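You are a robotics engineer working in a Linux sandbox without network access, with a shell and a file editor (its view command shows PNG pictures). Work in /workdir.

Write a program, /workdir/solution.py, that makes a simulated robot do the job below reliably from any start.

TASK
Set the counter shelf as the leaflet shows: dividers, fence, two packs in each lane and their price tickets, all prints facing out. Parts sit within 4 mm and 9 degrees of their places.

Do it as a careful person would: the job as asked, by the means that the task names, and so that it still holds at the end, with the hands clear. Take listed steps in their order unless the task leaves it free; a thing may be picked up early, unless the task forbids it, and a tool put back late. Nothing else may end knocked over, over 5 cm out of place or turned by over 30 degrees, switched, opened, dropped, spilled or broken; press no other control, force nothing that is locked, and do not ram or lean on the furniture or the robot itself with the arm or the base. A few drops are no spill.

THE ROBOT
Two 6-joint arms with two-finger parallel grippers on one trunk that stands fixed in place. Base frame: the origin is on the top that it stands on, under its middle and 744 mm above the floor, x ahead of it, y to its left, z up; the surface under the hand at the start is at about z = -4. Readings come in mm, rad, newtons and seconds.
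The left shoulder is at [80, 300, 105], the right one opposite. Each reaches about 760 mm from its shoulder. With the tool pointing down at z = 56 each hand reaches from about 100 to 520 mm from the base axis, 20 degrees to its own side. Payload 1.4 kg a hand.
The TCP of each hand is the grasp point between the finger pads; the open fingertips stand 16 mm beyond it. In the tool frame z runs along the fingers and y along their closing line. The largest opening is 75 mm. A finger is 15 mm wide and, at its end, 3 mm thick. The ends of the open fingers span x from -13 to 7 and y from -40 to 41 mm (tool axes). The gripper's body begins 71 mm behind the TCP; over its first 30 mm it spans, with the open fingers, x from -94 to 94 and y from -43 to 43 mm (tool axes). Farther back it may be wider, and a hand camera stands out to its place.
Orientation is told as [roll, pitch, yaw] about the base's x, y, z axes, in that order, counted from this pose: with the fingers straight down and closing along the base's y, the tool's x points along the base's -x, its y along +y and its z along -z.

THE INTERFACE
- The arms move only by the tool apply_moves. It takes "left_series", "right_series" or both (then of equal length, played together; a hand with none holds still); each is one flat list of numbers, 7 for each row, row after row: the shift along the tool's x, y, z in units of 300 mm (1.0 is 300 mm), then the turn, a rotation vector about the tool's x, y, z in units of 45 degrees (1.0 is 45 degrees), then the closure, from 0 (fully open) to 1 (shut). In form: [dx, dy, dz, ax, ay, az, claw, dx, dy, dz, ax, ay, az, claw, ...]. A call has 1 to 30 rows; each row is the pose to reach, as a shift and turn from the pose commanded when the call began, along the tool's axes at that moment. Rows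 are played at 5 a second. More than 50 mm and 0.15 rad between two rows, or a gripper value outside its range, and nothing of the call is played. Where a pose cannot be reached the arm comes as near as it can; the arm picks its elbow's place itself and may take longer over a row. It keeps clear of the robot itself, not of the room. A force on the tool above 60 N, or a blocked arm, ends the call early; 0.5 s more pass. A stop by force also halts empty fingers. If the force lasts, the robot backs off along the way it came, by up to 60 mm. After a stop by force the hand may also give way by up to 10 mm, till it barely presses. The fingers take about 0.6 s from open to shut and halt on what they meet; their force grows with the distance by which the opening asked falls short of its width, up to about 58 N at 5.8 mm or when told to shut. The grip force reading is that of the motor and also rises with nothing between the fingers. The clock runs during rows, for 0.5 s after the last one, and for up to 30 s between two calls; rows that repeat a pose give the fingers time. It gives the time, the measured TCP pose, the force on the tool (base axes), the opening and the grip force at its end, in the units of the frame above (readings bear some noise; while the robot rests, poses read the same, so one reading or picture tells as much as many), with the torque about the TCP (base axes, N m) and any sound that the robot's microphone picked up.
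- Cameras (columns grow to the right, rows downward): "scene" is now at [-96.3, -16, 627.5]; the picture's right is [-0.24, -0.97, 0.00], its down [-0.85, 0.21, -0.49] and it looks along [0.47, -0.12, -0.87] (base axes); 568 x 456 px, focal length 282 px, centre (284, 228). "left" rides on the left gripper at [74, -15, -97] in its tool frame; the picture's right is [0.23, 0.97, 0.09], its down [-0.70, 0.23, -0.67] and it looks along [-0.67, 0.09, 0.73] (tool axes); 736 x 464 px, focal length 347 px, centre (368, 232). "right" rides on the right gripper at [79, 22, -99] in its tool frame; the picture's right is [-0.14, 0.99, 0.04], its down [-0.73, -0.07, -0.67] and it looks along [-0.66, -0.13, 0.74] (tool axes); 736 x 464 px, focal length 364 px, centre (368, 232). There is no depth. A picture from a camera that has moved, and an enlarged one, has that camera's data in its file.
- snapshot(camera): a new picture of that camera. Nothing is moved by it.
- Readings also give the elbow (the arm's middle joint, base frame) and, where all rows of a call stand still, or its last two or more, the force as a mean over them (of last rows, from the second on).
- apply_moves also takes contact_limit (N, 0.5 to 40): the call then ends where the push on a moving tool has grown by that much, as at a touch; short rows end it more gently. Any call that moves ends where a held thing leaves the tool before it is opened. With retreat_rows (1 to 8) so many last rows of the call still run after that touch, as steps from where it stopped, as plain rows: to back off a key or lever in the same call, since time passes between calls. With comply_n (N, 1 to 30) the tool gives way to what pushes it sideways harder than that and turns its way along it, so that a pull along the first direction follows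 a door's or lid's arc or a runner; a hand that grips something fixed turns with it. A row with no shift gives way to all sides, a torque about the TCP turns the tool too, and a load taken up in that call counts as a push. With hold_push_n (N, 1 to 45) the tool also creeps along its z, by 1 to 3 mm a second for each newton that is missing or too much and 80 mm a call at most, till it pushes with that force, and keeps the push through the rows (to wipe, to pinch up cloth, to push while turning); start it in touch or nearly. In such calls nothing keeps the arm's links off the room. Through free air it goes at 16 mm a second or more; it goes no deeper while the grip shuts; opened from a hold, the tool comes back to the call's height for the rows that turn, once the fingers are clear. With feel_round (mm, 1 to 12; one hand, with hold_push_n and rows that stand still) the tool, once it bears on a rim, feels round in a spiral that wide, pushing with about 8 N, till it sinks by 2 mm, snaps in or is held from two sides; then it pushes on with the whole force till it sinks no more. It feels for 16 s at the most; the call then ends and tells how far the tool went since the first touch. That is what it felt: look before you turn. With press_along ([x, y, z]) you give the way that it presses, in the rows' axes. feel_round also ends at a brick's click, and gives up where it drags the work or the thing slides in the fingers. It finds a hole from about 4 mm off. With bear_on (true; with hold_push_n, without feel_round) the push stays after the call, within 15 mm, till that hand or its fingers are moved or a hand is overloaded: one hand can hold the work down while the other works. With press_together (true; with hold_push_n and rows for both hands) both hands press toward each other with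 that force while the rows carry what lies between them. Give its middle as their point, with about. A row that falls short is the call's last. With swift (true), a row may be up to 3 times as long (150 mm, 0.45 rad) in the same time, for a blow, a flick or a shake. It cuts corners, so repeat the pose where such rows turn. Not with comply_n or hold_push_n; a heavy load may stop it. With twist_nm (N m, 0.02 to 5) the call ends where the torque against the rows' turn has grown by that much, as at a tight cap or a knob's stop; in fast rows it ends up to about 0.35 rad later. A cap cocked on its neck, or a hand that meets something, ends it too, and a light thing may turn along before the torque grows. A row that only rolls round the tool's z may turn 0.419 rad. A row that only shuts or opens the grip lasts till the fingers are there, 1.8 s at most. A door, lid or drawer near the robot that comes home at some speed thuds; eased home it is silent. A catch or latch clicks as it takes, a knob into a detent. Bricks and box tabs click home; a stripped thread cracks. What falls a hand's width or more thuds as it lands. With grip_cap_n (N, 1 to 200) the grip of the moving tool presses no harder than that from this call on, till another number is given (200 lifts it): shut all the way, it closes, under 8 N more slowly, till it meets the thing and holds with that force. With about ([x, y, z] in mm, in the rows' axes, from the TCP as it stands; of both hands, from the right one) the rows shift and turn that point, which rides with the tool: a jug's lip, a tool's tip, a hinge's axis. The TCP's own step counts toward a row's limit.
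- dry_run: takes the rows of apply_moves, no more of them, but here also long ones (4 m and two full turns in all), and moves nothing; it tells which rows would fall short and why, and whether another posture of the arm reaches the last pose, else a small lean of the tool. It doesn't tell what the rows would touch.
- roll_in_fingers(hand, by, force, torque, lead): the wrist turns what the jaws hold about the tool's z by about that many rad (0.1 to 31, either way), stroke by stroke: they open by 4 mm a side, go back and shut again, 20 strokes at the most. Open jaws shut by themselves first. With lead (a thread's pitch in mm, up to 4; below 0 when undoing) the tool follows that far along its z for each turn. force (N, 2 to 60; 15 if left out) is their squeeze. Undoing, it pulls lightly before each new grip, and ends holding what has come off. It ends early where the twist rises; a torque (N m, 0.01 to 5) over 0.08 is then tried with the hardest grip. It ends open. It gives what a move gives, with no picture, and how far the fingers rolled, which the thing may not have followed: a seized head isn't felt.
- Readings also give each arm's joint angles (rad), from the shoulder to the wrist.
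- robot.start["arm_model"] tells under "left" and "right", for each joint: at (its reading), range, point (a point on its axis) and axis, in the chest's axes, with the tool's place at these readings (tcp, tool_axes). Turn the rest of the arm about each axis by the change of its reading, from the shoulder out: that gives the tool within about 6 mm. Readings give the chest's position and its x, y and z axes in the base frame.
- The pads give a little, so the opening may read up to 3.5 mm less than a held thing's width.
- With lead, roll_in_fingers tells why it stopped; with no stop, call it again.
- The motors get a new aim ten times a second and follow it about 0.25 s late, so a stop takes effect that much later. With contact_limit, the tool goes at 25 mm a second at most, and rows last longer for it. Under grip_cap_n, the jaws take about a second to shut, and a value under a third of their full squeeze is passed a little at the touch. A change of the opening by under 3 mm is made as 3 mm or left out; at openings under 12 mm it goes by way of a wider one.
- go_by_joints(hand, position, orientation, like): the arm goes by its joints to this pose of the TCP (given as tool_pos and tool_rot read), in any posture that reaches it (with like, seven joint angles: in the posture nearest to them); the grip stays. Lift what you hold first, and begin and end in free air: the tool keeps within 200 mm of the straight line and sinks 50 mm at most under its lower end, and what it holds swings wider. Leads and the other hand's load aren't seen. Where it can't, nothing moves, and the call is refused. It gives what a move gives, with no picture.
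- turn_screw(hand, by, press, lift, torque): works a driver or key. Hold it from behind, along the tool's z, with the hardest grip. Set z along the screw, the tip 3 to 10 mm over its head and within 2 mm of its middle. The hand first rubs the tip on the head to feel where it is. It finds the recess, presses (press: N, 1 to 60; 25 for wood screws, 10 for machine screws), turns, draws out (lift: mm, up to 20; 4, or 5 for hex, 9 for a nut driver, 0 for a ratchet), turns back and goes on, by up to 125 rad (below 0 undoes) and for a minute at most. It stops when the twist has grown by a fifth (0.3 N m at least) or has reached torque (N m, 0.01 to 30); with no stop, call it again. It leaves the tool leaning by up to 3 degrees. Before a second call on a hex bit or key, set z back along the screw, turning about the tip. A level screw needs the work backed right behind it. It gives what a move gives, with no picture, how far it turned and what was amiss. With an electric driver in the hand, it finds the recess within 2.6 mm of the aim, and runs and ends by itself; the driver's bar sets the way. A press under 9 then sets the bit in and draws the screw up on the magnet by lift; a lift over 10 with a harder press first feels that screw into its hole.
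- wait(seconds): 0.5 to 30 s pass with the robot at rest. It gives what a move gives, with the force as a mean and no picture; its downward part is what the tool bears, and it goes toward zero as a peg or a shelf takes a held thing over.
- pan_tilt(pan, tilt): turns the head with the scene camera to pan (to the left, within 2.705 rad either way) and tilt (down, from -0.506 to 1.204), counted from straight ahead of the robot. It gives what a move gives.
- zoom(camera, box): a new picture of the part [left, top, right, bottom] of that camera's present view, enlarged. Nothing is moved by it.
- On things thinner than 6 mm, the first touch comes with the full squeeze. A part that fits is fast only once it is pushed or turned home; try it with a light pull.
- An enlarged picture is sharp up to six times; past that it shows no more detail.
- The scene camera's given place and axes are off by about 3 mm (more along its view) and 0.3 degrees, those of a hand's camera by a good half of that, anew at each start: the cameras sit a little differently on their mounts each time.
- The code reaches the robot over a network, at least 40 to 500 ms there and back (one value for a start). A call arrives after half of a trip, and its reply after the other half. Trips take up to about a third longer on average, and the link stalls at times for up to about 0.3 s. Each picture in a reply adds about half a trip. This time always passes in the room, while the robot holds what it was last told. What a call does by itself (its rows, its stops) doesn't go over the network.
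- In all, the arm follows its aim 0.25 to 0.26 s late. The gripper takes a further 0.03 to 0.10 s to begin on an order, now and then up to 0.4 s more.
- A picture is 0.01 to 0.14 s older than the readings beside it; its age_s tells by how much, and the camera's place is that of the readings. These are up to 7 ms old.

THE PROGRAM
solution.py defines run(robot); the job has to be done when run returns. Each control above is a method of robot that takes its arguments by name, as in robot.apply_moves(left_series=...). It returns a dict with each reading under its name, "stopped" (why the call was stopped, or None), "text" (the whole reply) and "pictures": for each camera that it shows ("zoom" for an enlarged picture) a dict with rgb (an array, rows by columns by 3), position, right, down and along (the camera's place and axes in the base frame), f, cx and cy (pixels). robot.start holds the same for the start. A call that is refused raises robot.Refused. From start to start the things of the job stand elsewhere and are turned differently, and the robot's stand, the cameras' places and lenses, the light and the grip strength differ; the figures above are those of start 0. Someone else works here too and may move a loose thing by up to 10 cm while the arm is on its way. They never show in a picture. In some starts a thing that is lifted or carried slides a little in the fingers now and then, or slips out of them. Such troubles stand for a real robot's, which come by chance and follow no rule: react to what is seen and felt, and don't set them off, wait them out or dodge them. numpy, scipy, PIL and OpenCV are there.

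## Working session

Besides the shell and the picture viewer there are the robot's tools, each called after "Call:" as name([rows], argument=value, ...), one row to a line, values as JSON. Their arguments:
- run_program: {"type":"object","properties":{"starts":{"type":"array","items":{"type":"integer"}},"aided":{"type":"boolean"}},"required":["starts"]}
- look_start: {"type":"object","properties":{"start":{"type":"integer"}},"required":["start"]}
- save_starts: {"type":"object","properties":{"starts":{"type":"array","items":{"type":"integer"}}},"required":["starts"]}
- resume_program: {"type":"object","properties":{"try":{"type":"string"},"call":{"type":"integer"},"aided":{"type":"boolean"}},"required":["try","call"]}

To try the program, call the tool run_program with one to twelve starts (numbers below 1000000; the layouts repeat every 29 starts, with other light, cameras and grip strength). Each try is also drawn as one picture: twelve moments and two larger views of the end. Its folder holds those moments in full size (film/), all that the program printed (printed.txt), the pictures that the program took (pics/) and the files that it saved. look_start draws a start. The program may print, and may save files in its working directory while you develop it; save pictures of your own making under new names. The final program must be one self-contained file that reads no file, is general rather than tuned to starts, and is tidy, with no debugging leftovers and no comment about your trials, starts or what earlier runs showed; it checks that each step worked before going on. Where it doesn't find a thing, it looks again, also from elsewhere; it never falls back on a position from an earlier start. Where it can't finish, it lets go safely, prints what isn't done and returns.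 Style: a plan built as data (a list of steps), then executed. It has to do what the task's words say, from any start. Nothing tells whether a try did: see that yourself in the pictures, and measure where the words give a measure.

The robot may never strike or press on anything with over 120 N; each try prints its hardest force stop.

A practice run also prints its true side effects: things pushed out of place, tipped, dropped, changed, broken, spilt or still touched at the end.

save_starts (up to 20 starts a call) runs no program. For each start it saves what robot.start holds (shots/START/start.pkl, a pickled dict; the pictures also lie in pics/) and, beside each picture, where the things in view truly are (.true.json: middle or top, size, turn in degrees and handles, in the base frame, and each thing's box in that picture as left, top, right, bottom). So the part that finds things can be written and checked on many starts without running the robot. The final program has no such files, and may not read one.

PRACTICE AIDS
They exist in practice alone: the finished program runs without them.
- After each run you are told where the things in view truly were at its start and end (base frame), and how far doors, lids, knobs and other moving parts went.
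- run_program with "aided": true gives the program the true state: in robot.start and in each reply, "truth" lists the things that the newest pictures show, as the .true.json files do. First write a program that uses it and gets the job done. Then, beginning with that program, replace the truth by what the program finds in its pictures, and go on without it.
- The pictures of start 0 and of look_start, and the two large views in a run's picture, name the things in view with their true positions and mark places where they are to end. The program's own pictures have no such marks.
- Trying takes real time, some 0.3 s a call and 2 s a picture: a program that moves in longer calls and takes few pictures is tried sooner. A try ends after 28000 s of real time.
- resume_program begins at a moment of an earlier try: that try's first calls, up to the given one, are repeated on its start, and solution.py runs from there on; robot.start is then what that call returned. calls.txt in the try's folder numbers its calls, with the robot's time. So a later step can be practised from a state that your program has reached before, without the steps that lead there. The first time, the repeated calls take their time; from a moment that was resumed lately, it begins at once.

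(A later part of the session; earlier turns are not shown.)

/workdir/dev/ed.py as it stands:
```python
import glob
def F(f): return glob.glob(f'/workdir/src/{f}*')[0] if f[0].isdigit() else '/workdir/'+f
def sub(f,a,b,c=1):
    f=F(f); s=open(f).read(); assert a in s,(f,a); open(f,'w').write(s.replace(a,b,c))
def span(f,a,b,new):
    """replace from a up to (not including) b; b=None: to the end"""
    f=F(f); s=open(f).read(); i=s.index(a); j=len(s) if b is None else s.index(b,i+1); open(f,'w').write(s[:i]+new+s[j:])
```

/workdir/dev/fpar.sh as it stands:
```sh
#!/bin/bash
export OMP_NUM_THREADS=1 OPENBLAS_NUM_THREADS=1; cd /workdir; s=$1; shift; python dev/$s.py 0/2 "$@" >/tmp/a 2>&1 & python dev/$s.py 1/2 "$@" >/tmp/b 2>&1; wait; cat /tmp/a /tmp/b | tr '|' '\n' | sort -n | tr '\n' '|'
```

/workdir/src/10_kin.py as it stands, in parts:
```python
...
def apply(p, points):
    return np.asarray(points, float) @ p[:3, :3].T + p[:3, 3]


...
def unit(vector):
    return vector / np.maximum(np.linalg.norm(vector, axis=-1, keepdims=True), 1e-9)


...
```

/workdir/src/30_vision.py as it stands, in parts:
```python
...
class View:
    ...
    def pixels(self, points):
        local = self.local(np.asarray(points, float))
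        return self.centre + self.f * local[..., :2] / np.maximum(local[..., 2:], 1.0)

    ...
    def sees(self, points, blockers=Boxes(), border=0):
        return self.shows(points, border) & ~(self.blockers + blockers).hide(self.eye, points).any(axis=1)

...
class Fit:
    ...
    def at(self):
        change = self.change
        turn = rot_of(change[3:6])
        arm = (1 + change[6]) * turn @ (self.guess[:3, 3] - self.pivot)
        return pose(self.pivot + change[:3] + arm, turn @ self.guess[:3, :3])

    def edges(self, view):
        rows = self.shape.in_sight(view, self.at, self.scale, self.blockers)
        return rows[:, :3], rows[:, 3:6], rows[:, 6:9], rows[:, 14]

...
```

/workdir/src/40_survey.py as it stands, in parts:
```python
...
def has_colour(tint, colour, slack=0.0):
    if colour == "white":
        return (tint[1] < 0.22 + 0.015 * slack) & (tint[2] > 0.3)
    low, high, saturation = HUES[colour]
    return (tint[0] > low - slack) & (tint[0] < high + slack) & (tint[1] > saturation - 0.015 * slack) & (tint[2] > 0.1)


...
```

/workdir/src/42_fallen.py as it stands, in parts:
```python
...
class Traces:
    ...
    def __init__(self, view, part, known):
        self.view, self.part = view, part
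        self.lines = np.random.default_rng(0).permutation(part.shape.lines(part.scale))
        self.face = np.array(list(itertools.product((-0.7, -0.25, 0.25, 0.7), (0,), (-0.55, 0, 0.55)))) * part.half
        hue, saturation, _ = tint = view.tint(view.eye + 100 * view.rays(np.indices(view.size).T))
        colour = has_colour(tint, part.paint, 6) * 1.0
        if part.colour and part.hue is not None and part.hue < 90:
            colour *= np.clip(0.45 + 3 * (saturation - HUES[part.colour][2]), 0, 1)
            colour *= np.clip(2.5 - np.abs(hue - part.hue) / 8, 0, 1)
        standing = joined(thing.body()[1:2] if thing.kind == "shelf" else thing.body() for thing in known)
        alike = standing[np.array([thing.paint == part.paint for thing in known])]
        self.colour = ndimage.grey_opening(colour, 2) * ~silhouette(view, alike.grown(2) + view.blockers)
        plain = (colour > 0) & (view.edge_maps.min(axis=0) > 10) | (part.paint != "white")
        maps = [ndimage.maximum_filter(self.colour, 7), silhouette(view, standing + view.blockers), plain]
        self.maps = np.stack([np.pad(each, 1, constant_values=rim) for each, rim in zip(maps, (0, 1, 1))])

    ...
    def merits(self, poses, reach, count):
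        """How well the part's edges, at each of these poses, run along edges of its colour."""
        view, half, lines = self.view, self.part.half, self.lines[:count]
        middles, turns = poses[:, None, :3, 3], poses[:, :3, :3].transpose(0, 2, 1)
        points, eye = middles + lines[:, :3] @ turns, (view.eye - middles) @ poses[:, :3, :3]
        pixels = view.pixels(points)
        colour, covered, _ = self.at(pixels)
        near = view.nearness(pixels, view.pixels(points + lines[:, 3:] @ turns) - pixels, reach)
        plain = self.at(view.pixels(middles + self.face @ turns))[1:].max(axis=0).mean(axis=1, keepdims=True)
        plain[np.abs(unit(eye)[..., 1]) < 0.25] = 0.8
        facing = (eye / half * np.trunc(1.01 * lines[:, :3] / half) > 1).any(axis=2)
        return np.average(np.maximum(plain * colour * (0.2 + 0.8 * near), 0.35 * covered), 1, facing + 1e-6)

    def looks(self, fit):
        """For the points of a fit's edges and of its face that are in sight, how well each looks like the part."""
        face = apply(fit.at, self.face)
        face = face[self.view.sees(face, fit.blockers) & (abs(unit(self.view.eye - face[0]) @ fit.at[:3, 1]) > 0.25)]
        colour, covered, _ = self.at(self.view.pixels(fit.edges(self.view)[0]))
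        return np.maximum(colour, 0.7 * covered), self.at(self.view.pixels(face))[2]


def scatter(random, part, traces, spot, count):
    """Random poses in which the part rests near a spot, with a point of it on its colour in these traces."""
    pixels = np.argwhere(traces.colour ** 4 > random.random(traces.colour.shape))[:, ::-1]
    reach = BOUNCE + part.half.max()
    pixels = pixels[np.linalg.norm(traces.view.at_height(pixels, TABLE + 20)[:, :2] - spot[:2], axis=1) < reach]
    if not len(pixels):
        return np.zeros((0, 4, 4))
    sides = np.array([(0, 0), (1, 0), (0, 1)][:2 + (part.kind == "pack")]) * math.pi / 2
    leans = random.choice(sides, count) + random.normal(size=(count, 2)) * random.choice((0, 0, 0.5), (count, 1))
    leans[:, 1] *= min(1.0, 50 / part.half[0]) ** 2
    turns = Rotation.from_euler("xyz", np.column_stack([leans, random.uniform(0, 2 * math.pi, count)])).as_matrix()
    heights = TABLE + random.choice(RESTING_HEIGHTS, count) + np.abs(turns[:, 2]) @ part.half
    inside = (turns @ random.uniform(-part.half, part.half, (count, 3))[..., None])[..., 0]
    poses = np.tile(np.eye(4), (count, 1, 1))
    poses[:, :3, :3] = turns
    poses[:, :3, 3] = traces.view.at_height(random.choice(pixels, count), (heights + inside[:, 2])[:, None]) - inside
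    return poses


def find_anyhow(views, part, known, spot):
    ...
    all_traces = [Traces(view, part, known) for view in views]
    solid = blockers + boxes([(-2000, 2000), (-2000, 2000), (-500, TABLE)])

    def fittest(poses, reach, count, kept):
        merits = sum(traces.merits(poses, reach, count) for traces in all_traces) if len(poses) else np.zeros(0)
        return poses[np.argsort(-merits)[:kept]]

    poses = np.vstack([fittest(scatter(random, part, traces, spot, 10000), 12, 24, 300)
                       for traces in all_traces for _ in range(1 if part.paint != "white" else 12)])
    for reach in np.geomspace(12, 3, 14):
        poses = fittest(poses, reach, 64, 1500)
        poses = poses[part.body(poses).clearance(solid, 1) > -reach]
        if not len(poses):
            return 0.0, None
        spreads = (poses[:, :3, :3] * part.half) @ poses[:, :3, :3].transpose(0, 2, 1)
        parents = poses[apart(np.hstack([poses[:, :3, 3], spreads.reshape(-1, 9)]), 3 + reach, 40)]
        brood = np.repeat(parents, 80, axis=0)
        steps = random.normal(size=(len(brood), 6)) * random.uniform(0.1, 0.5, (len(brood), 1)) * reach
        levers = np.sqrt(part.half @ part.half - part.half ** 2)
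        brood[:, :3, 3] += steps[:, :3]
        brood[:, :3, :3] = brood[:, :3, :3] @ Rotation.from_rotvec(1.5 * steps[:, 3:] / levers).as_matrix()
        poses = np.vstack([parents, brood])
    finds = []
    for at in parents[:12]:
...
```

View /workdir/v/a.png

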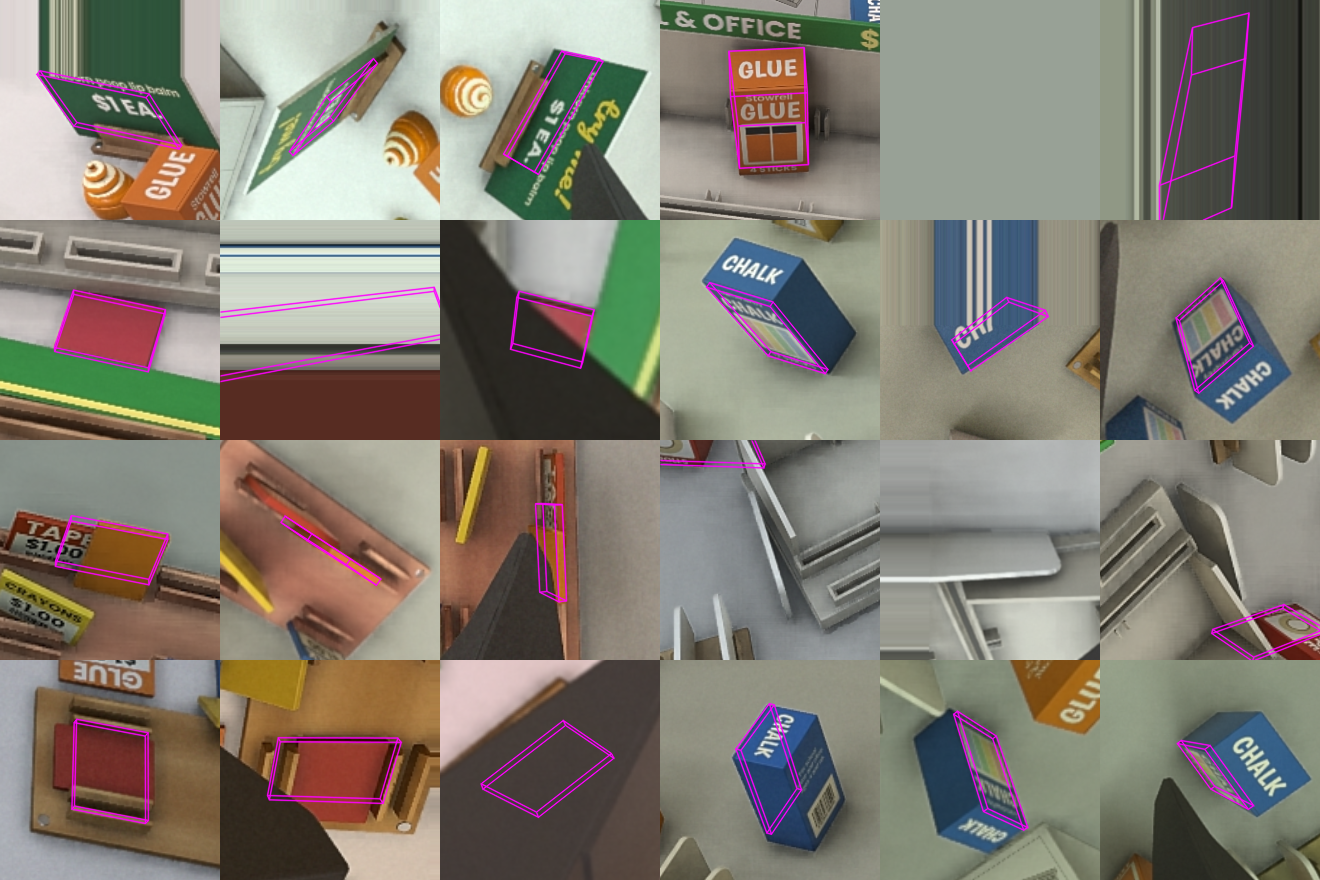

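```bash
cd /workdir; cat > /tmp/ed6.py <<'E'
from ed import *
sub('42','has_colour(tint, part.paint, 6)','has_colour(tint, part.paint, 5)')
sub('42','plain[np.abs(unit(eye)[..., 1]) < 0.25] = 0.8','plain[np.abs(unit(eye)[..., 1]) < 0.45] = 0.9')
sub('42','0.35 * covered','0.25 * covered')
span('42','        face = apply(fit.at','def scatter(','''        side = unit(self.view.eye - fit.at[:3, 3]) @ fit.at[:3, 1]
        face = apply(fit.at, self.face + (0, 4 * np.sign(side), 0))
        face = face[self.view.sees(face, fit.blockers) & (abs(side) > 0.35)]
        return self.at(self.view.pixels(fit.edges(self.view)[0]))[0], self.at(self.view.pixels(face))[2]


''')
sub('42','range(1 if part.paint != "white" else 12)','range(20 if part.paint == "white" else 4)')
sub('42','fittest(poses, reach, 64, 1500)','fittest(poses, reach, 64, 3000)')
sub('42','3 + reach, 40)]','3 + reach, 70)]')
E
PYTHONPATH=dev python /tmp/ed6.py; time dev/fpar.sh f2
```

```text
 |0 1 divi 0.59 5 (1, 4) | 1 1 fenc 0.77 90 (90, 7) | 2 1 pack 0.82 90 (90, 7) | 3 1 tick 0.83 1 (0, 5) | 4 1 pack 0.83 90 (90, 8) | 5 1 tick 0.71 85 None | 6 2 divi 0.70 89 (90, 2) | 7 2 tick 0.60 88 (90, 2) | 8 2 pack 0.81 0 (0, 2) | 9 2 tick 0.84 0 (0, 2) | 10 3 divi 0.45 17 (0, 123) | 11 3 fenc 0.55 49 (47, 5) | 12 3 pack 0.43 28 (0, 16) | 13 5 divi 0.41 3 None | 14 5 fenc 0.90 1 None | 15 5 pack 0.58 1 None | 16 5 tick 0.81 89 None | 17 5 pack 0.85 0 None | 18 5 tick 0.46 90 None | 19 6 divi 0.46 7 (0, 218) | 20 6 fenc 0.85 0 (0, 8) | 21 6 pack 0.64 90 (90, 10) | 22 6 pack 0.75 0 (0, 12) | 23 8 divi 0.51 5 (90, 249) | 24 8 fenc 0.89 0 (0, 1) | 25 8 pack 0.86 1 (0, 4) | 26 8 tick 0.90 89 None | 27 8 tick 0.87 89 (90, 2) | 28 9 divi 0.73 90 (90, 8) | 29 9 fenc 0.79 4 (3, 8) | 30 9 pack 0.76 0 (0, 7) | 31 9 tick 0.86 90 (90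, 5) | 32 9 pack 0.59 0 (0, 9) | 33 9 tick 0.74 2 None | 34 10 divi 0.47 1 (0, 4) | 35 10 fenc 0.83 0 (0, 6) | 36 10 pack 0.78 90 (90, 5) | 37 10 pack 0.70 90 (90, 6) | 38 12 divi 0.61 89 (90, 7) | 39 12 fenc 0.86 80 (78, 6) | 40 12 pack 0.71 89 (89, 7) | 41 12 tick 0.70 81 (81, 6) | 42 12 pack 0.85 1 (0, 6) | 43 12 tick 0.76 22 None | 44 13 divi 0.05 89 (90, 70) | 45 13 fenc 0.72 0 (0, 1) | 46 13 pack 0.74 0 (0, 2) | 47 13 tick 0.50 81 (75, 1) | 48 13 pack 0.74 90 (90, 1) | 49 15 divi 0.87 9 (10, 7) | 50 15 fenc 0.92 90 (90, 6) | 51 15 pack 0.83 1 (0, 6) | 52 15 tick 0.92 89 (90, 6) | 53 15 tick 0.66 88 None | 54 16 divi 0.43 48 (0, 255) | 55 16 fenc 0.83 56 (56, 6) | 56 16 pack 0.77 0 (0, 4) | 57 16 tick 0.82 90 (90, 8) | 58 16 pack 0.68 90 (90, 11) | 59 16 tick 0.79 89 (90, 5) |
real	4m0.304s
user	7m3.606s
sys	0m9.041s
```

```bash
cd /workdir && wc -l src/*.py && cat src/60_plan.py
```

```text
    12 src/00_head.py
   149 src/10_kin.py
   117 src/20_shapes.py
   118 src/22_things.py
    53 src/24_body.py
   263 src/30_vision.py
   185 src/40_survey.py
   121 src/42_fallen.py
   166 src/45_world.py
   135 src/50_arm.py
   263 src/60_plan.py
   157 src/70_rig.py
   224 src/74_scout.py
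   212 src/75_work.py
   129 src/80_job.py
  2304 total


# ---------------------------------------------------------------------------
# Choosing grips and routes
# ---------------------------------------------------------------------------

PARKED = np.array([0, -0.6, 1.5, -0.2, 0, 0])
STRETCHED = np.array([0, 0.2, 0.8, -0.2, 0, 0])
READY = np.array([0, -0.45, 1.5, 1.2, 0, 0])
FINGERTIP = np.array([0.0, 0.0, 15.0])
# How deep the fingertips go down a part's faces, and how far off its middle.
GRIP_DEPTHS = {"pack": (22, 16), "divider": (20, 15), "fence": (16,), "ticket": (15, 12)}
GRIP_OFFSETS = {"pack": (0, 9), "divider": (0, 14, 28), "fence": (15, 34), "ticket": (0, 10)}
GRIP_TILTS = np.radians((0, 10, 20, 28, 35, 41, 46, 52))
# How much wider than the part the open fingers stand, at the least and at the most.
LEAST_PLAY, MOST_PLAY = 7.0, 18.0
# How high over its seat a part is clear of what guides it there.
ENTRY_HEIGHT = {"pack": 53.0, "divider": 35.0, "fence": 21.0, "ticket": 16.0}
# With the hand this clear of the robot's own body, there is no need to ask the robot.
SURELY_ALLOWED = 26.0


@dataclass(eq=False)
class Grip:
    tool: np.ndarray  # the tool's pose in the part's frame
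    width: float
    depth: float
    cost: float


def grips_on(part):
    half, out = part.half, []
    for closing, flip, tilt, offset, depth in itertools.product(
            (0, 1) if part.kind == "pack" else (1,), (-1, 1), {*GRIP_TILTS, *-GRIP_TILTS},
            {side * offset for offset in GRIP_OFFSETS[part.kind] for side in (-1, 1)}, GRIP_DEPTHS[part.kind]):
        y, along = flip * np.eye(3)[closing], np.eye(3)[1 - closing]
        z = along * math.sin(tilt) - UP * math.cos(tilt)
        tip = along * (offset + 7 * math.sin(tilt)) + UP * (half[2] - depth)
        tool = pose(tip - FINGERTIP[2] * z, np.column_stack([np.cross(y, z), y, z]))
        cost = 1.5 * tilt ** 2 + abs(offset) / 30 + (GRIP_DEPTHS[part.kind][0] - depth) / 8
        cost += sum(gap(tool, failed.tool)[1] < 0.3 for failed in part.failed_grips)
        out.append(Grip(tool, 2 * half[closing], depth, cost))
    return out


class Site:
    """A pose in which a part rests, with the shifts to its entry and to where it hovers clear of its neighbours."""

    def __init__(self, world, part, at, slant=0.0):
        self.at, self.seat = at, world.seat_of(at)
        self.slant = pose(rotation=rot_x(slant))  # how the hand leans across the part as it takes it
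        self.slotted = self.seat is not None and part.kind != "pack"
        self.foot = np.array([*at[:2, 3], part.body(at).corners()[..., 2].min()])
        self.entry = UP * (17.0 if self.seat is None else ENTRY_HEIGHT[part.kind]) * part.scale
        ways = np.array([(aside * math.cos(turn), aside * math.sin(turn), up) for up in (8, 22, 40)
                         for aside in (0, 12, 24) for turn in np.arange(8) * math.pi / 4 + yaw_of(at)])
        others = bodies(world.known, [part]) + world.clutter + POLE.grown(8) + joined(map(stand_body, HANDS))
        start, half, end = (part.body([shifted(at, self.entry + share * way) for way in ways]).clearance(others, 18)
                            for share in (0, 0.5, 1))
        merit = end + 3 * np.minimum(half - start, 0) - 0.12 * ways[:, 2] - 0.25 * np.hypot(*ways[:, :2].T)
        self.hover = self.entry + ways[merit.argmax()]

    def postures(self, arm, grip, margin=0.05, lean=0.0):
        """The postures at rest, with the fingers clear of the part, at the entry and hovering; or None."""
        tool, out = self.at @ grip.tool @ self.slant, []
        for shift, pivot in ((0 * UP, self.foot), (UP * (grip.depth + 20), apply(tool, FINGERTIP)),
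                             (self.entry, self.foot), (self.hover, self.foot)):
            out.append(arm.reach_leaning(shifted(tool, shift), pivot + shift, lean + shift[2] / 260, margin))
            if out[-1] is None:
                return None
        return np.array(out)


class Room:
    """The room that one arm has among the things, the walls and the rest of the robot."""

    def __init__(self, world, arm, but=()):
        self.arm, other = arm, HANDS[arm.hand == "left"]
        self.things = bodies(world.known, but)
        self.fixed = self.things + world.clutter + world.walls + boxes([(-150, 1000), (-1500, 1500), (-60, TABLE)])
        self.pillars = (POLE + joined(map(pillar_body, HANDS))).placed(pose(arm.errors[8:11]))
        self.robot = POLE.grown(13) + stand_body(other) + arm_body(other, PARKED)

    def gaps(self, postures, opening, load=Boxes()):
        """For each posture, by how much the load, the fingers, the hand, the links and the robot itself are clear."""
        arm, count = self.arm, len(postures)
        gripper, fingers = gripper_body(opening, arm.mount[:3, 3]), 2 * len(FINGER)
        near = (gripper + load).placed([arm.tool(q) for q in postures])
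        near = near.clearance(self.fixed + self.pillars, 60).reshape(count, -1)
        links = arm_body(arm.hand, [q + arm.bend(q, arm.errors) for q in postures]).placed(pose(arm.errors[8:11]))
        links = links.clearance(self.fixed + self.robot, 70).reshape(count, -1)
        own = []
        for q, row in zip(postures, near):
            joints, _, tool = chain(arm.hand, q)
            rest = stand_body(arm.hand) + arm_body(arm.hand, q)[:4] + self.robot
            spaces = (gripper + load).placed(tool).clearance(rest, 40)
            body, camera, held = np.split(spaces, [len(gripper) - 2, len(gripper)])
            row[len(gripper):] = np.minimum(row[len(gripper):], held + 5)
            own.append(min(body.min() + 6, camera.min() + 16, (joints[4] - arm.base) @ rot_z(q[0])[:, 0] - 30))
        return np.column_stack([near[:, len(gripper):].min(axis=1, initial=60), near[:, :fingers].min(axis=1),
                                near[:, fingers:len(gripper)].min(axis=1) - 3, links[:, 2:].min(axis=1) - 15, own])

    def site_cost(self, part, grip, site):
        """How awkward it is to have the part at this site in this grip; infinite if it can't be done."""
        postures = site.postures(self.arm, grip)
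        if postures is None:
            return math.inf
        gaps = self.gaps(postures, grip.width + LEAST_PLAY, part.body(inverse(grip.tool)))
        gaps[:3, 0] = 60
        least = gaps.min(axis=0)
        if least.min() < 0 or not all(self.arm.is_allowed(self.arm, q) for q in postures[gaps[:, 4] < SURELY_ALLOWED]):
            return math.inf
        outline, eye = part.shape.rows[::12, :3] * part.scale, (grip.tool @ self.arm.mount)[:3, 3]
        hidden = np.mean([self.things.hide(apply(site.at, eye) + shift, apply(site.at, outline) + shift).any(axis=1)
                          for shift in (0 * UP, site.entry)])
        to_limits = np.minimum(postures[0] - Q_LOW, Q_HIGH - postures[0])
        tight = np.concatenate([1 - least / (10, 5, 14, 40, 42), 1 - to_limits / 0.25]).clip(0)
        stretch = np.linalg.norm(site.at[:2, 3] - self.arm.base[:2]) - 330
        return float(2 * tight @ tight + 3 * hidden ** 2 + (stretch / 250) ** 2)

    def exits(self, q):
        """The posture itself, and postures in which the tool has risen from there."""
        tool = self.arm.tool(q)
        shifts = [tool[:3, :3] @ aside * (1, 1, 0) + UP * up for up in (45, 110)
                  for aside in ((0, 0, 0), (40, 0, 0), (-40, 0, 0), (0, 40, 0), (0, -40, 0))]
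        risen = [self.arm.reach_leaning(shifted(tool, shift), tool[:3, 3] + shift, 0.6) for shift in shifts]
        swung = [q - by * np.array(joints) for by in (0.25, 0.5) for joints in ((0, 1, 0, 0, 0, 0), (0, 0, 1.4, 0, 0, 0))]
        return [q, *(each for each in risen + swung if each is not None and np.all(each > Q_LOW + 0.05))]

    def route(self, start, goal, opening, load=Boxes(), margin=24.0):
        """Postures that lead from start to goal clear of everything, or None. Near its ends the way may be narrow."""
        margins = (margin,) * 4 + (SURELY_ALLOWED + 6,)
        ends = self.gaps([start, goal], opening, load)

        @cache
        def clear(a, b, share):
            path = np.linspace(a, b, 2 + int(way_length([a, b]) / 25))
            for some in (path[first::4] for first in (2, 0, 1, 3) if first < len(path)):
                wanted = np.minimum(*(gaps + 0.06 * (np.abs(some - end) @ LEVERS)[:, None]
                                      for gaps, end in zip(ends, (start, goal)))).clip(max=margins)
                if np.any(self.gaps(some, opening, load) < wanted - (1 - share) * np.maximum(wanted, 6)):
                    return False
            return True

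        ways = []
        for a, b in itertools.product(self.exits(start), self.exits(goal)):
            ways += [[start, a, *(np.r_[end[0], via[1:5], end[5]] for via in vias for end in (a, b)), b, goal]
                     for vias in ((), (READY,), (PARKED,))]
        for share, way in itertools.product((0.85, 0.45), sorted(ways, key=way_length)):
            legs = [(tuple(a), tuple(b)) for a, b in zip(way, way[1:])]
            if all(clear(*leg, share) for leg in (legs[0], legs[-1], *legs[1:-1])):
                return way
        return None


@dataclass(eq=False)
class Move:
    """A part to be taken in a grip at one site and left at another. A part that is held has no source."""
    arm: Arm
    part: Thing
    grip: Grip
    source: Site
    target: Site
    cost: float

    def present_hold(self, world):
        return [(0.0, Room(world, self.arm), self.grip, None)]

    def has_routes(self, world):
        arm, grip = self.arm, self.grip
        take, put = (site.postures(arm, grip) if site else [arm.q] * 4 for site in (self.source, self.target))
        return (Room(world, arm, [self.part]).route(take[3], put[3], grip.width, self.part.body(inverse(grip.tool)))
                and Room(world, arm).route(arm.q, take[1], grip.width + LEAST_PLAY))


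def best_of_each_sort(options):
    """Of (cost, room, grip, site), the cheapest for each arm, site and rough turn of the tool."""
    sorts = {}
    for option in sorted(options, key=lambda each: each[0]):
        cost, room, grip, site = option
        if cost < math.inf:
            sorts.setdefault((room, site, *np.sign(grip.tool[:3, 1:3].round(2)).ravel()), option)
    return list(sorts.values())


def relay_moves(world, part, takes, puts, shunned=Boxes()):
    """Moves to a free spot of the table, from where a hand can take the part as its place needs it."""
    takes, puts, guesses = best_of_each_sort(takes), best_of_each_sort(puts), []

    def rough(option, at):
        cost, room, grip, _ = option
        q = room.arm.reach(at @ grip.tool, 0.2)
        stretch = np.linalg.norm(at[:2, 3] - room.arm.base[:2]) - 330
        return math.inf if q is None else cost + grip.cost + (stretch / 250) ** 2 + 0.1 * q[5] ** 2

    for at, space in world.free_poses(part, shunned) if takes and puts else ():
        pair = [min(((rough(option, at), option) for option in options), key=lambda each: each[0])
                for options in (takes, puts)]
        guesses.append((pair[0][0] + pair[1][0] + 12 / space, at, pair[0][1], pair[1][1]))
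    moves = []
    for guess, at, take, put in sorted(guesses, key=lambda each: each[0])[:60]:
        if guess < math.inf and len(moves) < 8:
            site = Site(world, part, at)
            cost = guess + sum(room.site_cost(part, grip, site) for _, room, grip, _ in (take, put))
            if cost < math.inf:
                moves.append(Move(take[1].arm, part, take[2], take[3], site, cost + (1.5 if part.kind == "pack" else 5)))
    return moves


def best_move(world, moves):
    moves = sorted(moves, key=lambda each: each.cost)[:6]
    return next((move for move in moves if move.cost < math.inf and move.has_routes(world)), None)


def ways_to_hold(world, arms, part, site):
    """Each grip of each arm on the part at this site, as (cost, room, grip, site)."""
    return [(room.site_cost(part, grip, site), room, grip, site)
            for room in [Room(world, arm, [part]) for arm in arms] for grip in grips_on(part)]


def ways_to_take(world, arms, part):
    """The ways to hold a part where it is. If all are cramped, the hand may also slant a little."""
    ways = ways_to_hold(world, arms, part, Site(world, part, part.at))
    for slant in (-0.06, 0.06) if min(way[0] for way in ways) > 2.5 else ():
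        ways += [(cost + 0.3, *rest) for cost, *rest in ways_to_hold(world, arms, part, Site(world, part, part.at, slant))]
    return ways


def choose_move(world, arms, parts, seat, begun=None):
    """The best move that brings one of these parts to its seat in the shelf, or to a spot on the way there.

    With a move that is begun, the part stays in its grip.
    """
    moves, options = [], []
    for part in parts:
        targets = [Site(world, part, world.shelf.at @ seat @ turn) for turn in part.likenesses]
        takes = begun.present_hold(world) if begun else ways_to_take(world, arms, part)
        moves += [Move(room.arm, part, grip, source, target, cost + grip.cost + room.site_cost(part, grip, target))
                  for cost, room, grip, source in takes if cost < math.inf for target in targets]
        options.append((part, takes, targets))
    direct = best_move(world, moves)
    if direct and (begun or direct.cost < 3.5):
        return direct
    relay = best_move(world, [move for part, takes, targets in options for move in relay_moves(
        world, part, takes, [put for target in targets for put in ways_to_hold(world, arms, part, target)])])
    return min(filter(None, (direct, relay)), key=lambda each: each.cost, default=None)


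def choose_clearing_move(world, arms, part):
    """A move that takes a pack away from beside the part, or None."""
    packs = [each for each in world.loose if each.kind == "pack" and each is not part and gap(each.at, part.at)[0] < 150]
    for pack in sorted(packs, key=lambda each: gap(each.at, part.at)[0]):
        takes = ways_to_take(world, arms, pack)
        move = best_move(world, relay_moves(world, pack, takes, takes, boxes([(-130, 130)] * 3).placed(part.at)))
        if move:
            return move
    return None


def choose_way_aside(world, begun):
    """The best move that leaves a held part on the table."""
    holds = begun.present_hold(world)
    return best_move(world, relay_moves(world, begun.part, holds, holds))
```

```bash
cd /workdir && cat src/70_rig.py src/74_scout.py
```

```text
# ---------------------------------------------------------------------------
# Driving the robot
# ---------------------------------------------------------------------------

# How far friction lets each joint trail its aim. Shaking the aim by this much brings the joint onto it.
FRICTION = np.array([4, 18, -14, 11, 12, 10]) / 1000
# How far each joint gives under a torque, in rad for each N mm.
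COMPLIANCE = 1e-3 / np.array([80, 80, 80, 25, 25, 25])
EMPTY_LIFT = 0.3


class Setback(Exception):
    """Something went otherwise than planned; the job takes stock and tries again."""


class Rig:
    """The robot's controls, in terms of postures and views."""

    def __init__(self, robot):
        self.robot, self.pictures = robot, robot.start["pictures"]
        mounts = [inverse(forward(hand, self.posture_in(robot.start, hand))) @ camera_pose(self.pictures[hand])
                  for hand in HANDS]
        self.arms = [Arm(hand, mount, self.is_allowed) for hand, mount in zip(HANDS, mounts)]
        self.read(robot.start)
        self.aim = {arm: arm.q for arm in self.arms}
        self.trim = {arm: UP * EMPTY_LIFT for arm in self.arms}  # a shift in x and y, and a lift in N
        self.closure = dict.fromkeys(self.arms, 0.0)
        self.adrift = set(self.arms)  # the arms whose aims are only roughly known

    @staticmethod
    def posture_in(reply, hand):
        j, side = reply[f"{hand}_joint angles"], 1 if hand == "left" else -1
        return np.array([-side * j[0], j[1], j[3], j[4], side * (j[5] - math.pi / 2), side * j[6]])

    def read(self, reply):
        for arm in self.arms:
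            arm.arrive(self.posture_in(reply, arm.hand))
            arm.opening = reply[f"{arm.hand}_gripper_width"]
        return reply

    def wake(self, arm):
        """Raise an arm from where it starts, and park it."""
        self.pin(arm, arm.q - (0, 0.12, 0, 0, 0, 0))
        q = self.aim[arm]
        self.travel(arm, [q, np.array([q[0], q[1] - 0.4, 1.25, 1.3, 0, q[5]]), PARKED])

    def pin(self, arm, q):
        """Go by the joints to a posture close by, so that the arm's aim is known exactly."""
        tool = forward(arm.hand, q)
        position, angles = tool[:3, 3], Rotation.from_matrix(tool[:3, :3] @ TOOL_DOWN).as_euler("xyz")
        with suppress(self.robot.Refused):
            self.read(self.robot.go_by_joints(hand=arm.hand, position=position.tolist(), orientation=angles.tolist()))
            self.aim[arm] = q
            self.adrift.discard(arm)

    def series(self, arm, postures):
        rows, undo = [], inverse(forward(arm.hand, self.aim[arm]))
        for q in postures:
            step = undo @ forward(arm.hand, q)
            rows += [*step[:3, 3] / 300, *vector_of(step[:3, :3]) * 4 / math.pi, self.closure[arm]]
        return {f"{arm.hand}_series": list(map(float, rows))}

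    def is_allowed(self, arm, q):
        corners = self.aim[arm], READY, np.r_[q[0], 0.25, 1.6, 1.1, q[4:]], q
        way = [each for a, b in zip(corners, corners[1:]) for each in np.linspace(a, b, 4)[1:]]
        way += [q - FRICTION / 2, q + FRICTION / 2]
        with suppress(self.robot.Refused):
            return "short" not in self.robot.dry_run(**self.series(arm, way))["text"]
        return False

    def play(self, arm, postures, **options):
        for first in range(0, len(postures), 30):
            some = postures[first:first + 30]
            try:
                reply = self.read(self.robot.apply_moves(**self.series(arm, some), **options))
            except self.robot.Refused as refusal:
                raise Setback(f"a move was refused: {refusal}") from refusal
            ends_short = f" {len(some)} (row" in reply["text"] or way_length([arm.q, some[-1]]) > 15
            trouble = reply["stopped"] or ("out of reach" in reply["text"] and ends_short and "it fell short")
            self.aim[arm] = some[-1]
            if trouble:
                self.aim, self.adrift = {each: each.q for each in self.arms}, set(self.arms)
                raise Setback(f"the {arm.hand} arm: {trouble}")

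    def trimmed(self, arm, q):
        """The aim that brings the arm to this posture in spite of its sag."""
        rates, (x, y, lift) = jacobian(arm.hand, q), self.trim[arm]
        shift = np.linalg.lstsq(rates, [x, y, 0, 0, 0, 0], rcond=None)[0].clip(-0.04, 0.04)
        return (q + shift + COMPLIANCE * rates[2] * lift).clip(Q_LOW, Q_HIGH)

    def follow(self, arm, postures):
        self.play(arm, [self.trimmed(arm, q) for q in postures])

    def travel(self, arm, corners):
        if arm in self.adrift:
            self.pin(arm, self.trimmed(arm, arm.q))
        corners = [self.aim[arm], *corners[1:]]
        self.follow(arm, [q for a, b in zip(corners, corners[1:]) for q in steps_between(arm.hand, a, b)])

    def glide(self, arm, postures):
        """Go slowly through these postures, shaking off the joints' friction. Returns how far off the last it rests."""
        strengths = np.r_[np.ones(len(postures)), np.linspace(1.5, 0.45, 8), 0]
        shakes = np.outer(strengths * (-1.0) ** np.arange(len(strengths)), FRICTION)
        self.follow(arm, [*postures, *[postures[-1]] * 9] + shakes)
        return (arm.tool() - arm.tool(postures[-1]))[:3, 3]

    def settle(self, arm, postures):
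        """Glide through free air, and learn from how far off the arm came to rest."""
        off = self.glide(arm, postures)
        if np.any(np.abs(off) > (8, 8, 18)):
            raise Setback(f"something holds the {arm.hand} arm back")
        steady = 0.8 * off - 0.5 * off.clip((-1, -1, -2), (1, 1, 2))
        give = COMPLIANCE @ jacobian(arm.hand, arm.q)[2] ** 2
        self.trim[arm] = (self.trim[arm] - steady / (1, 1, give)).clip((-5, -5, -1), (5, 5, 4))

    def bear(self, arm, weight):
        self.trim[arm][2] = EMPTY_LIFT + weight

    def open_to(self, arm, opening, force=200):
        self.closure[arm] = 1 - min(opening / FULL_OPENING, 1.0)
        self.play(arm, [self.aim[arm]] * 3, grip_cap_n=force)

    def body(self):
        """The robot as it stands now."""
        return POLE + joined(stand_body(arm.hand) + arm_body(arm.hand, arm.q + arm.bend(arm.q, arm.errors)).grown(5)
                             + gripper_body(arm.opening, arm.mount[:3, 3]).placed(arm.tool()).grown(2)
                             for arm in self.arms)

    def hand_view(self, arm):
        picture = self.robot.snapshot(camera=arm.hand)["pictures"][arm.hand]
        fingers = gripper_body(arm.opening)[:2 * len(FINGER)].placed(arm.tool()).grown(1.5)
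        return View(picture, arm.camera(), fingers + POLE + joined(
            stand_body(each.hand) + arm_body(each.hand, each.q)[:3] for each in self.arms))

    def zoom(self, corner, share):
        size = np.array(self.pictures["scene"]["rgb"].shape[1::-1])
        box = np.r_[corner * size, (corner + share) * size]
        return self.robot.zoom(camera="scene", box=box.tolist())["pictures"]["zoom"]

    def close_view(self, body):
        """The scene camera's view, enlarged round these boxes."""
        whole = View(self.pictures["scene"])
        places = whole.pixels(body.corners().reshape(-1, 3)) / whole.size
        share = np.clip(np.ptp(places, axis=0).max(), 1 / 6, 1)
        corner = ((places.min(axis=0) + places.max(axis=0) - share) / 2).clip(0, 1 - share)
        return View(self.zoom(corner, share), blockers=self.body())

    def overview(self):
        return View(self.robot.snapshot(camera="scene")["pictures"]["scene"], blockers=self.body())

    def sharp_overview(self):
        """The scene camera's whole view, pieced together from enlarged pictures."""
        tiles = [[self.zoom(np.array([column, row]) / 4, 0.25) for column in range(4)] for row in range(4)]
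        pieced = {**tiles[0][0], "rgb": np.vstack([np.hstack([tile["rgb"] for tile in row]) for row in tiles])}
        return View(pieced, blockers=self.body())


# ---------------------------------------------------------------------------
# Going about and looking round
# ---------------------------------------------------------------------------

ENOUGH_SIGHTINGS = 5
# The share of a part's edges that must show for it to be taken as seen.
LEAST_SUPPORT = {"pack": 0.6, "ticket": 0.55, "fence": 0.45, "divider": 0.3}


class Scout:
    """Moves the arms through free air, and keeps what is known of the table up to date."""

    def __init__(self, robot):
        self.rig, self.world = Rig(robot), World()
        self.random = np.random.default_rng(0)
        self.unseen = np.ones(GRID[::10, ::10].shape[:2])
        self.given_up = []  # the parts that the last survey didn't find

    def go(self, arm, goal, margin=24.0):
        """Take one arm to a posture; the other one is parked first."""
        for other in self.rig.arms:
            if other is not arm and goal is not PARKED and way_length([other.q, PARKED]) > 40:
                self.go(other, PARKED)
        route = Room(self.world, arm).route(arm.q, goal, arm.opening, arm.load(), margin)
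        if route is None:
            raise Setback(f"the {arm.hand} arm finds no free way")
        self.rig.travel(arm, route)

    def park(self):
        for arm in self.rig.arms:
            self.go(arm, PARKED)

    def line(self, arm, goal, pivot, step):
        """Postures on the straight way of the tool to a pose. Out of reach, it leans about the pivot (tool frame)."""
        start, postures = arm.tool(), []
        distance, angle = gap(start, goal)
        for share in np.linspace(0, 1, 2 + int(max(distance, 150 * angle) / step))[1:]:
            tool = between(start @ pose(pivot), goal @ pose(pivot), share)
            postures.append(arm.reach_leaning(tool @ pose(-pivot), tool[:3, 3], 0.4, 0.03))
        if any(q is None for q in postures):
            raise Setback(f"the {arm.hand} arm can't reach")
        return postures

    def survey(self):
        """Find whatever is missing: with the scene camera, and then with the hands' cameras."""
        world = self.world
        self.park()
        for aside in (PARKED, STRETCHED):
            if aside is PARKED or world.missing:
                for arm in self.rig.arms:
                    self.rig.travel(arm, [arm.q, aside])
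                view = world.balance(self.rig.sharp_overview())
                world.take_in_fixtures(view, self.rig.overview())
                if world.lanes:
                    self.take_in(view, 0.1)
        for arm in self.rig.arms:
            self.rig.travel(arm, [arm.q, PARKED])
        if not world.lanes:
            raise Setback("the shelf or its leaflet is not to be seen")
        for _ in range(6):
            if world.missing:
                self.search()
        self.given_up = world.missing

    def take_in(self, view, left):
        self.world.take_in_parts(view)
        points = level(TABLE + 40, 10)
        self.unseen[view.sees(points.reshape(-1, 3), bodies(self.world.known)).reshape(self.unseen.shape)] *= left

    def search(self):
        """Look with a hand's camera where a missing part is likeliest to be."""
        world, points = self.world, level(TABLE + 40, 10)
        weights = self.unseen * np.exp(-(np.linalg.norm(points - world.shelf.at[:3, 3], axis=-1) / 330) ** 2)
        if any(part.kind != "pack" for part in world.missing):
            weights *= 1 + 30 * world.racks[::10, ::10]
        weights[shadow(bodies((world.shelf, world.leaflet)) + world.walls, TABLE)[::10, ::10]] = 0
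        weights[points[..., 0] < -60] = 0
        points, weights = points[weights > 0.02 * weights.max()], weights[weights > 0.02 * weights.max()]
        blockers = bodies(world.known)

        def merit(view):
            return weights @ (view.sees(points, blockers, 30) & (np.linalg.norm(points - view.eye, axis=1) < 420))

        self.take_in(self.look(self.go_to_lookout(merit)), 0.05)

    def lookouts(self, arm, merit):
        """Postures with the hand well above everything, the best first, each with its merit."""
        out = []
        for q in self.random.uniform((-2, -0.6, 0.9, 0.7, -0.5, -1.9), (2, 0.7, 1.9, 1.45, 0.5, 1.9), (1200, 6)):
            tool = arm.tool(q)
            if 180 < tool[2, 3] < 280 and tool[2, 2] < -0.6:
                out.append((merit(View(self.rig.pictures[arm.hand], arm.camera(q), POLE)), q))
        room, margin = Room(self.world, arm), 35 if arm.sightings else 59
        return ((value, q) for value, q in sorted(out, key=lambda each: -each[0])
                if np.all(room.gaps([q], arm.opening) >= (0, margin, margin - 3, 40, 10)))

    def go_to_lookout(self, merit):
        """Take the arm that can have the best view to where it has it. Returns that arm."""
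        _, q, arm = max(((*next(self.lookouts(arm, merit), (-1, READY)), arm) for arm in self.rig.arms),
                        key=lambda each: each[0])
        self.calibrate(arm)
        self.go(arm, q)
        return arm

    def calibrate(self, arm):
        """Let an arm learn where it truly is, by looking at the known things from varied postures."""
        points = self.world.scenery(self.world.known).rows[::12, :3]

        def merit(view):
            return np.sum(view.shows(points, 50) / np.linalg.norm(points - view.eye, axis=1).clip(330) ** 2)

        for _ in range(3 * ENOUGH_SIGHTINGS):
            sightings = arm.sightings
            if sightings >= ENOUGH_SIGHTINGS:
                return
            good = [q for _, q in itertools.islice(self.lookouts(arm, merit), 1 + 10 * sightings)] or [READY]
            self.go(arm, max(good, key=arm.doubt), 30 if sightings else 50)
            self.watch_shelf()
            self.look(arm)
            if arm.sightings == sightings < 3:
                arm.forget()
        raise Setback(f"the {arm.hand} arm can't tell where it is")

    def look(self, arm):
        """The hand's view, set right by the known things in it."""
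        view, world = self.rig.hand_view(arm), self.world
        things = [thing for thing in world.known if arm.sightings < ENOUGH_SIGHTINGS or thing is not world.leaflet]
        arm.locate(view, world.scenery(things), 1.5)
        return world.balance(view)

    def look_at_shelf(self, arm):
        """The hand's view, set right by the shelf above all."""
        view, world = self.look(arm), self.world
        slotted = [part for part in world.parts if part.seat is not None and part.kind != "pack"]
        if arm.locate(view, world.scenery([world.shelf, *slotted]), 0.3) is False:
            raise Setback("the hand's camera doesn't find the shelf")
        return view

    def watch_shelf(self):
        """Follow the shelf with the scene camera, whose view is returned."""
        world, shelf, before = self.world, self.world.shelf, self.world.shelf.at
        blockers = bodies(world.parts) + joined(arm.load().placed(arm.tool()) for arm in self.rig.arms)

        def fit_from(at, spread):
            return Fit([view], shelf.shape, at, shelf.scale, spread * freedom((1, 1, 0), (0, 0, 0.005)),
                       blockers=blockers.grown(1.5)).search(500, 2)

        view = self.rig.close_view(shelf.body().grown(10))
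        fit = fit_from(before, 2)
        if fit.seen > 150 and fit.support < 0.65:
            view = world.balance(self.rig.close_view(shelf.body().grown(90)))
            guesses = [before @ pose((x, 0, 0)) for x in (0, -LANE_PITCH, LANE_PITCH)]
            fit = max((fit_from(at, 4) for at in guesses + header_guesses(view, shelf, shelf.scale)),
                      key=lambda each: (each.support - 0.3) * each.seen)
            if fit.support < 0.5:
                raise Setback("the scene camera doesn't find the shelf")
        if fit.seen > 150:
            world.move_shelf(fit.at)
        distance, angle = gap(before, shelf.at)
        if distance + 140 * angle > 5:
            raise Setback("the shelf has been moved")
        return view

    def watch_loose_parts(self):
        """Note as missing the coloured parts that the scene camera no longer sees where they stood."""
        view = self.world.balance(self.rig.overview())
        for part in self.world.loose:
            blockers = bodies(self.world.known, [part])
            if (part.kind == "pack" and view.sees(part.body().corners()[0, 1::2], blockers).all()
                    and paint(view, part, part.at, blockers, 6)[0] < 0.5):
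                self.world.put(part, None)

    def refit(self, part, views, spread, guesses=()):
        """Correct a resting part's pose by these views. Returns whether they show it there; None if they can't."""
        blockers, fits = bodies(self.world.known, [part]), []
        rise = 0.3 + spread / 2 * (part.seat is None)
        loose = freedom((spread, spread, rise), (0.005, 0.005, spread / 2 / part.half[0]))
        for width, at in itertools.product((1, 3), guesses or [part.at]):
            if width == 1 or max(fit.support for fit in fits) < LEAST_SUPPORT[part.kind] + 0.1:
                fits.append(Fit(views, part.shape, at, part.scale, loose * (width, width, 1, 1, 1, width),
                                blockers=blockers).search(800 * width, 3))
                fits[-1].support -= 0.04 * (width - 1)
        fit = max(fits, key=lambda each: each.merit)
        if fit.verdict is None:
            return None
        if fit.support < LEAST_SUPPORT[part.kind] or all(paint(view, part, fit.at, blockers, 6)[0] < 0.5 for view in views):
            return False
        self.world.put(part, fit.at)
        return True

    def inspect(self, part):
        """A hand's view from where one of the part's faces is seen best."""
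        blockers, corners = bodies(self.world.known, [part]), apply(part.at, SIGNS[1::2] * part.half * (1, 1, 0.3))

        def merit(view):
            eye = apply(inverse(part.at), view.eye)
            return view.sees(corners, blockers, 40).mean() ** 3 * abs(eye[1]) / (eye @ eye)

        return self.look(self.go_to_lookout(merit))

    def check_facing(self, part):
        """Make sure which side of a part is its front."""
        for _ in range(4):
            unsure = [each for each in self.world.loose if each.kind in PRINTED_STRIPS and each.front < 0.7]
            if part in unsure:
                view = self.inspect(part)
                self.world.note_facing(view, [each for each in unsure if self.refit(each, [view], 1.5)])

    def review(self):
        """Measure anew where the parts in the shelf are, from above and with the scene camera."""
        world, shelf = self.world, self.world.shelf
        points, blockers = apply(shelf.at, shelf.shape.rows[::12, :3] * shelf.scale), bodies(world.known).grown(-1)

        def merit(view):
            return view.sees(points, blockers, 20).mean() ** 2 / np.linalg.norm(view.eye - shelf.at[:3, 3])

        views = [self.look_at_shelf(self.go_to_lookout(merit))]
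        self.park()
        views.append(world.balance(self.watch_shelf()))
        for part in world.parts:
            if part.seat is not None:
                self.refit(part, views, 2.0 if part.kind == "pack" else 0.5)
```

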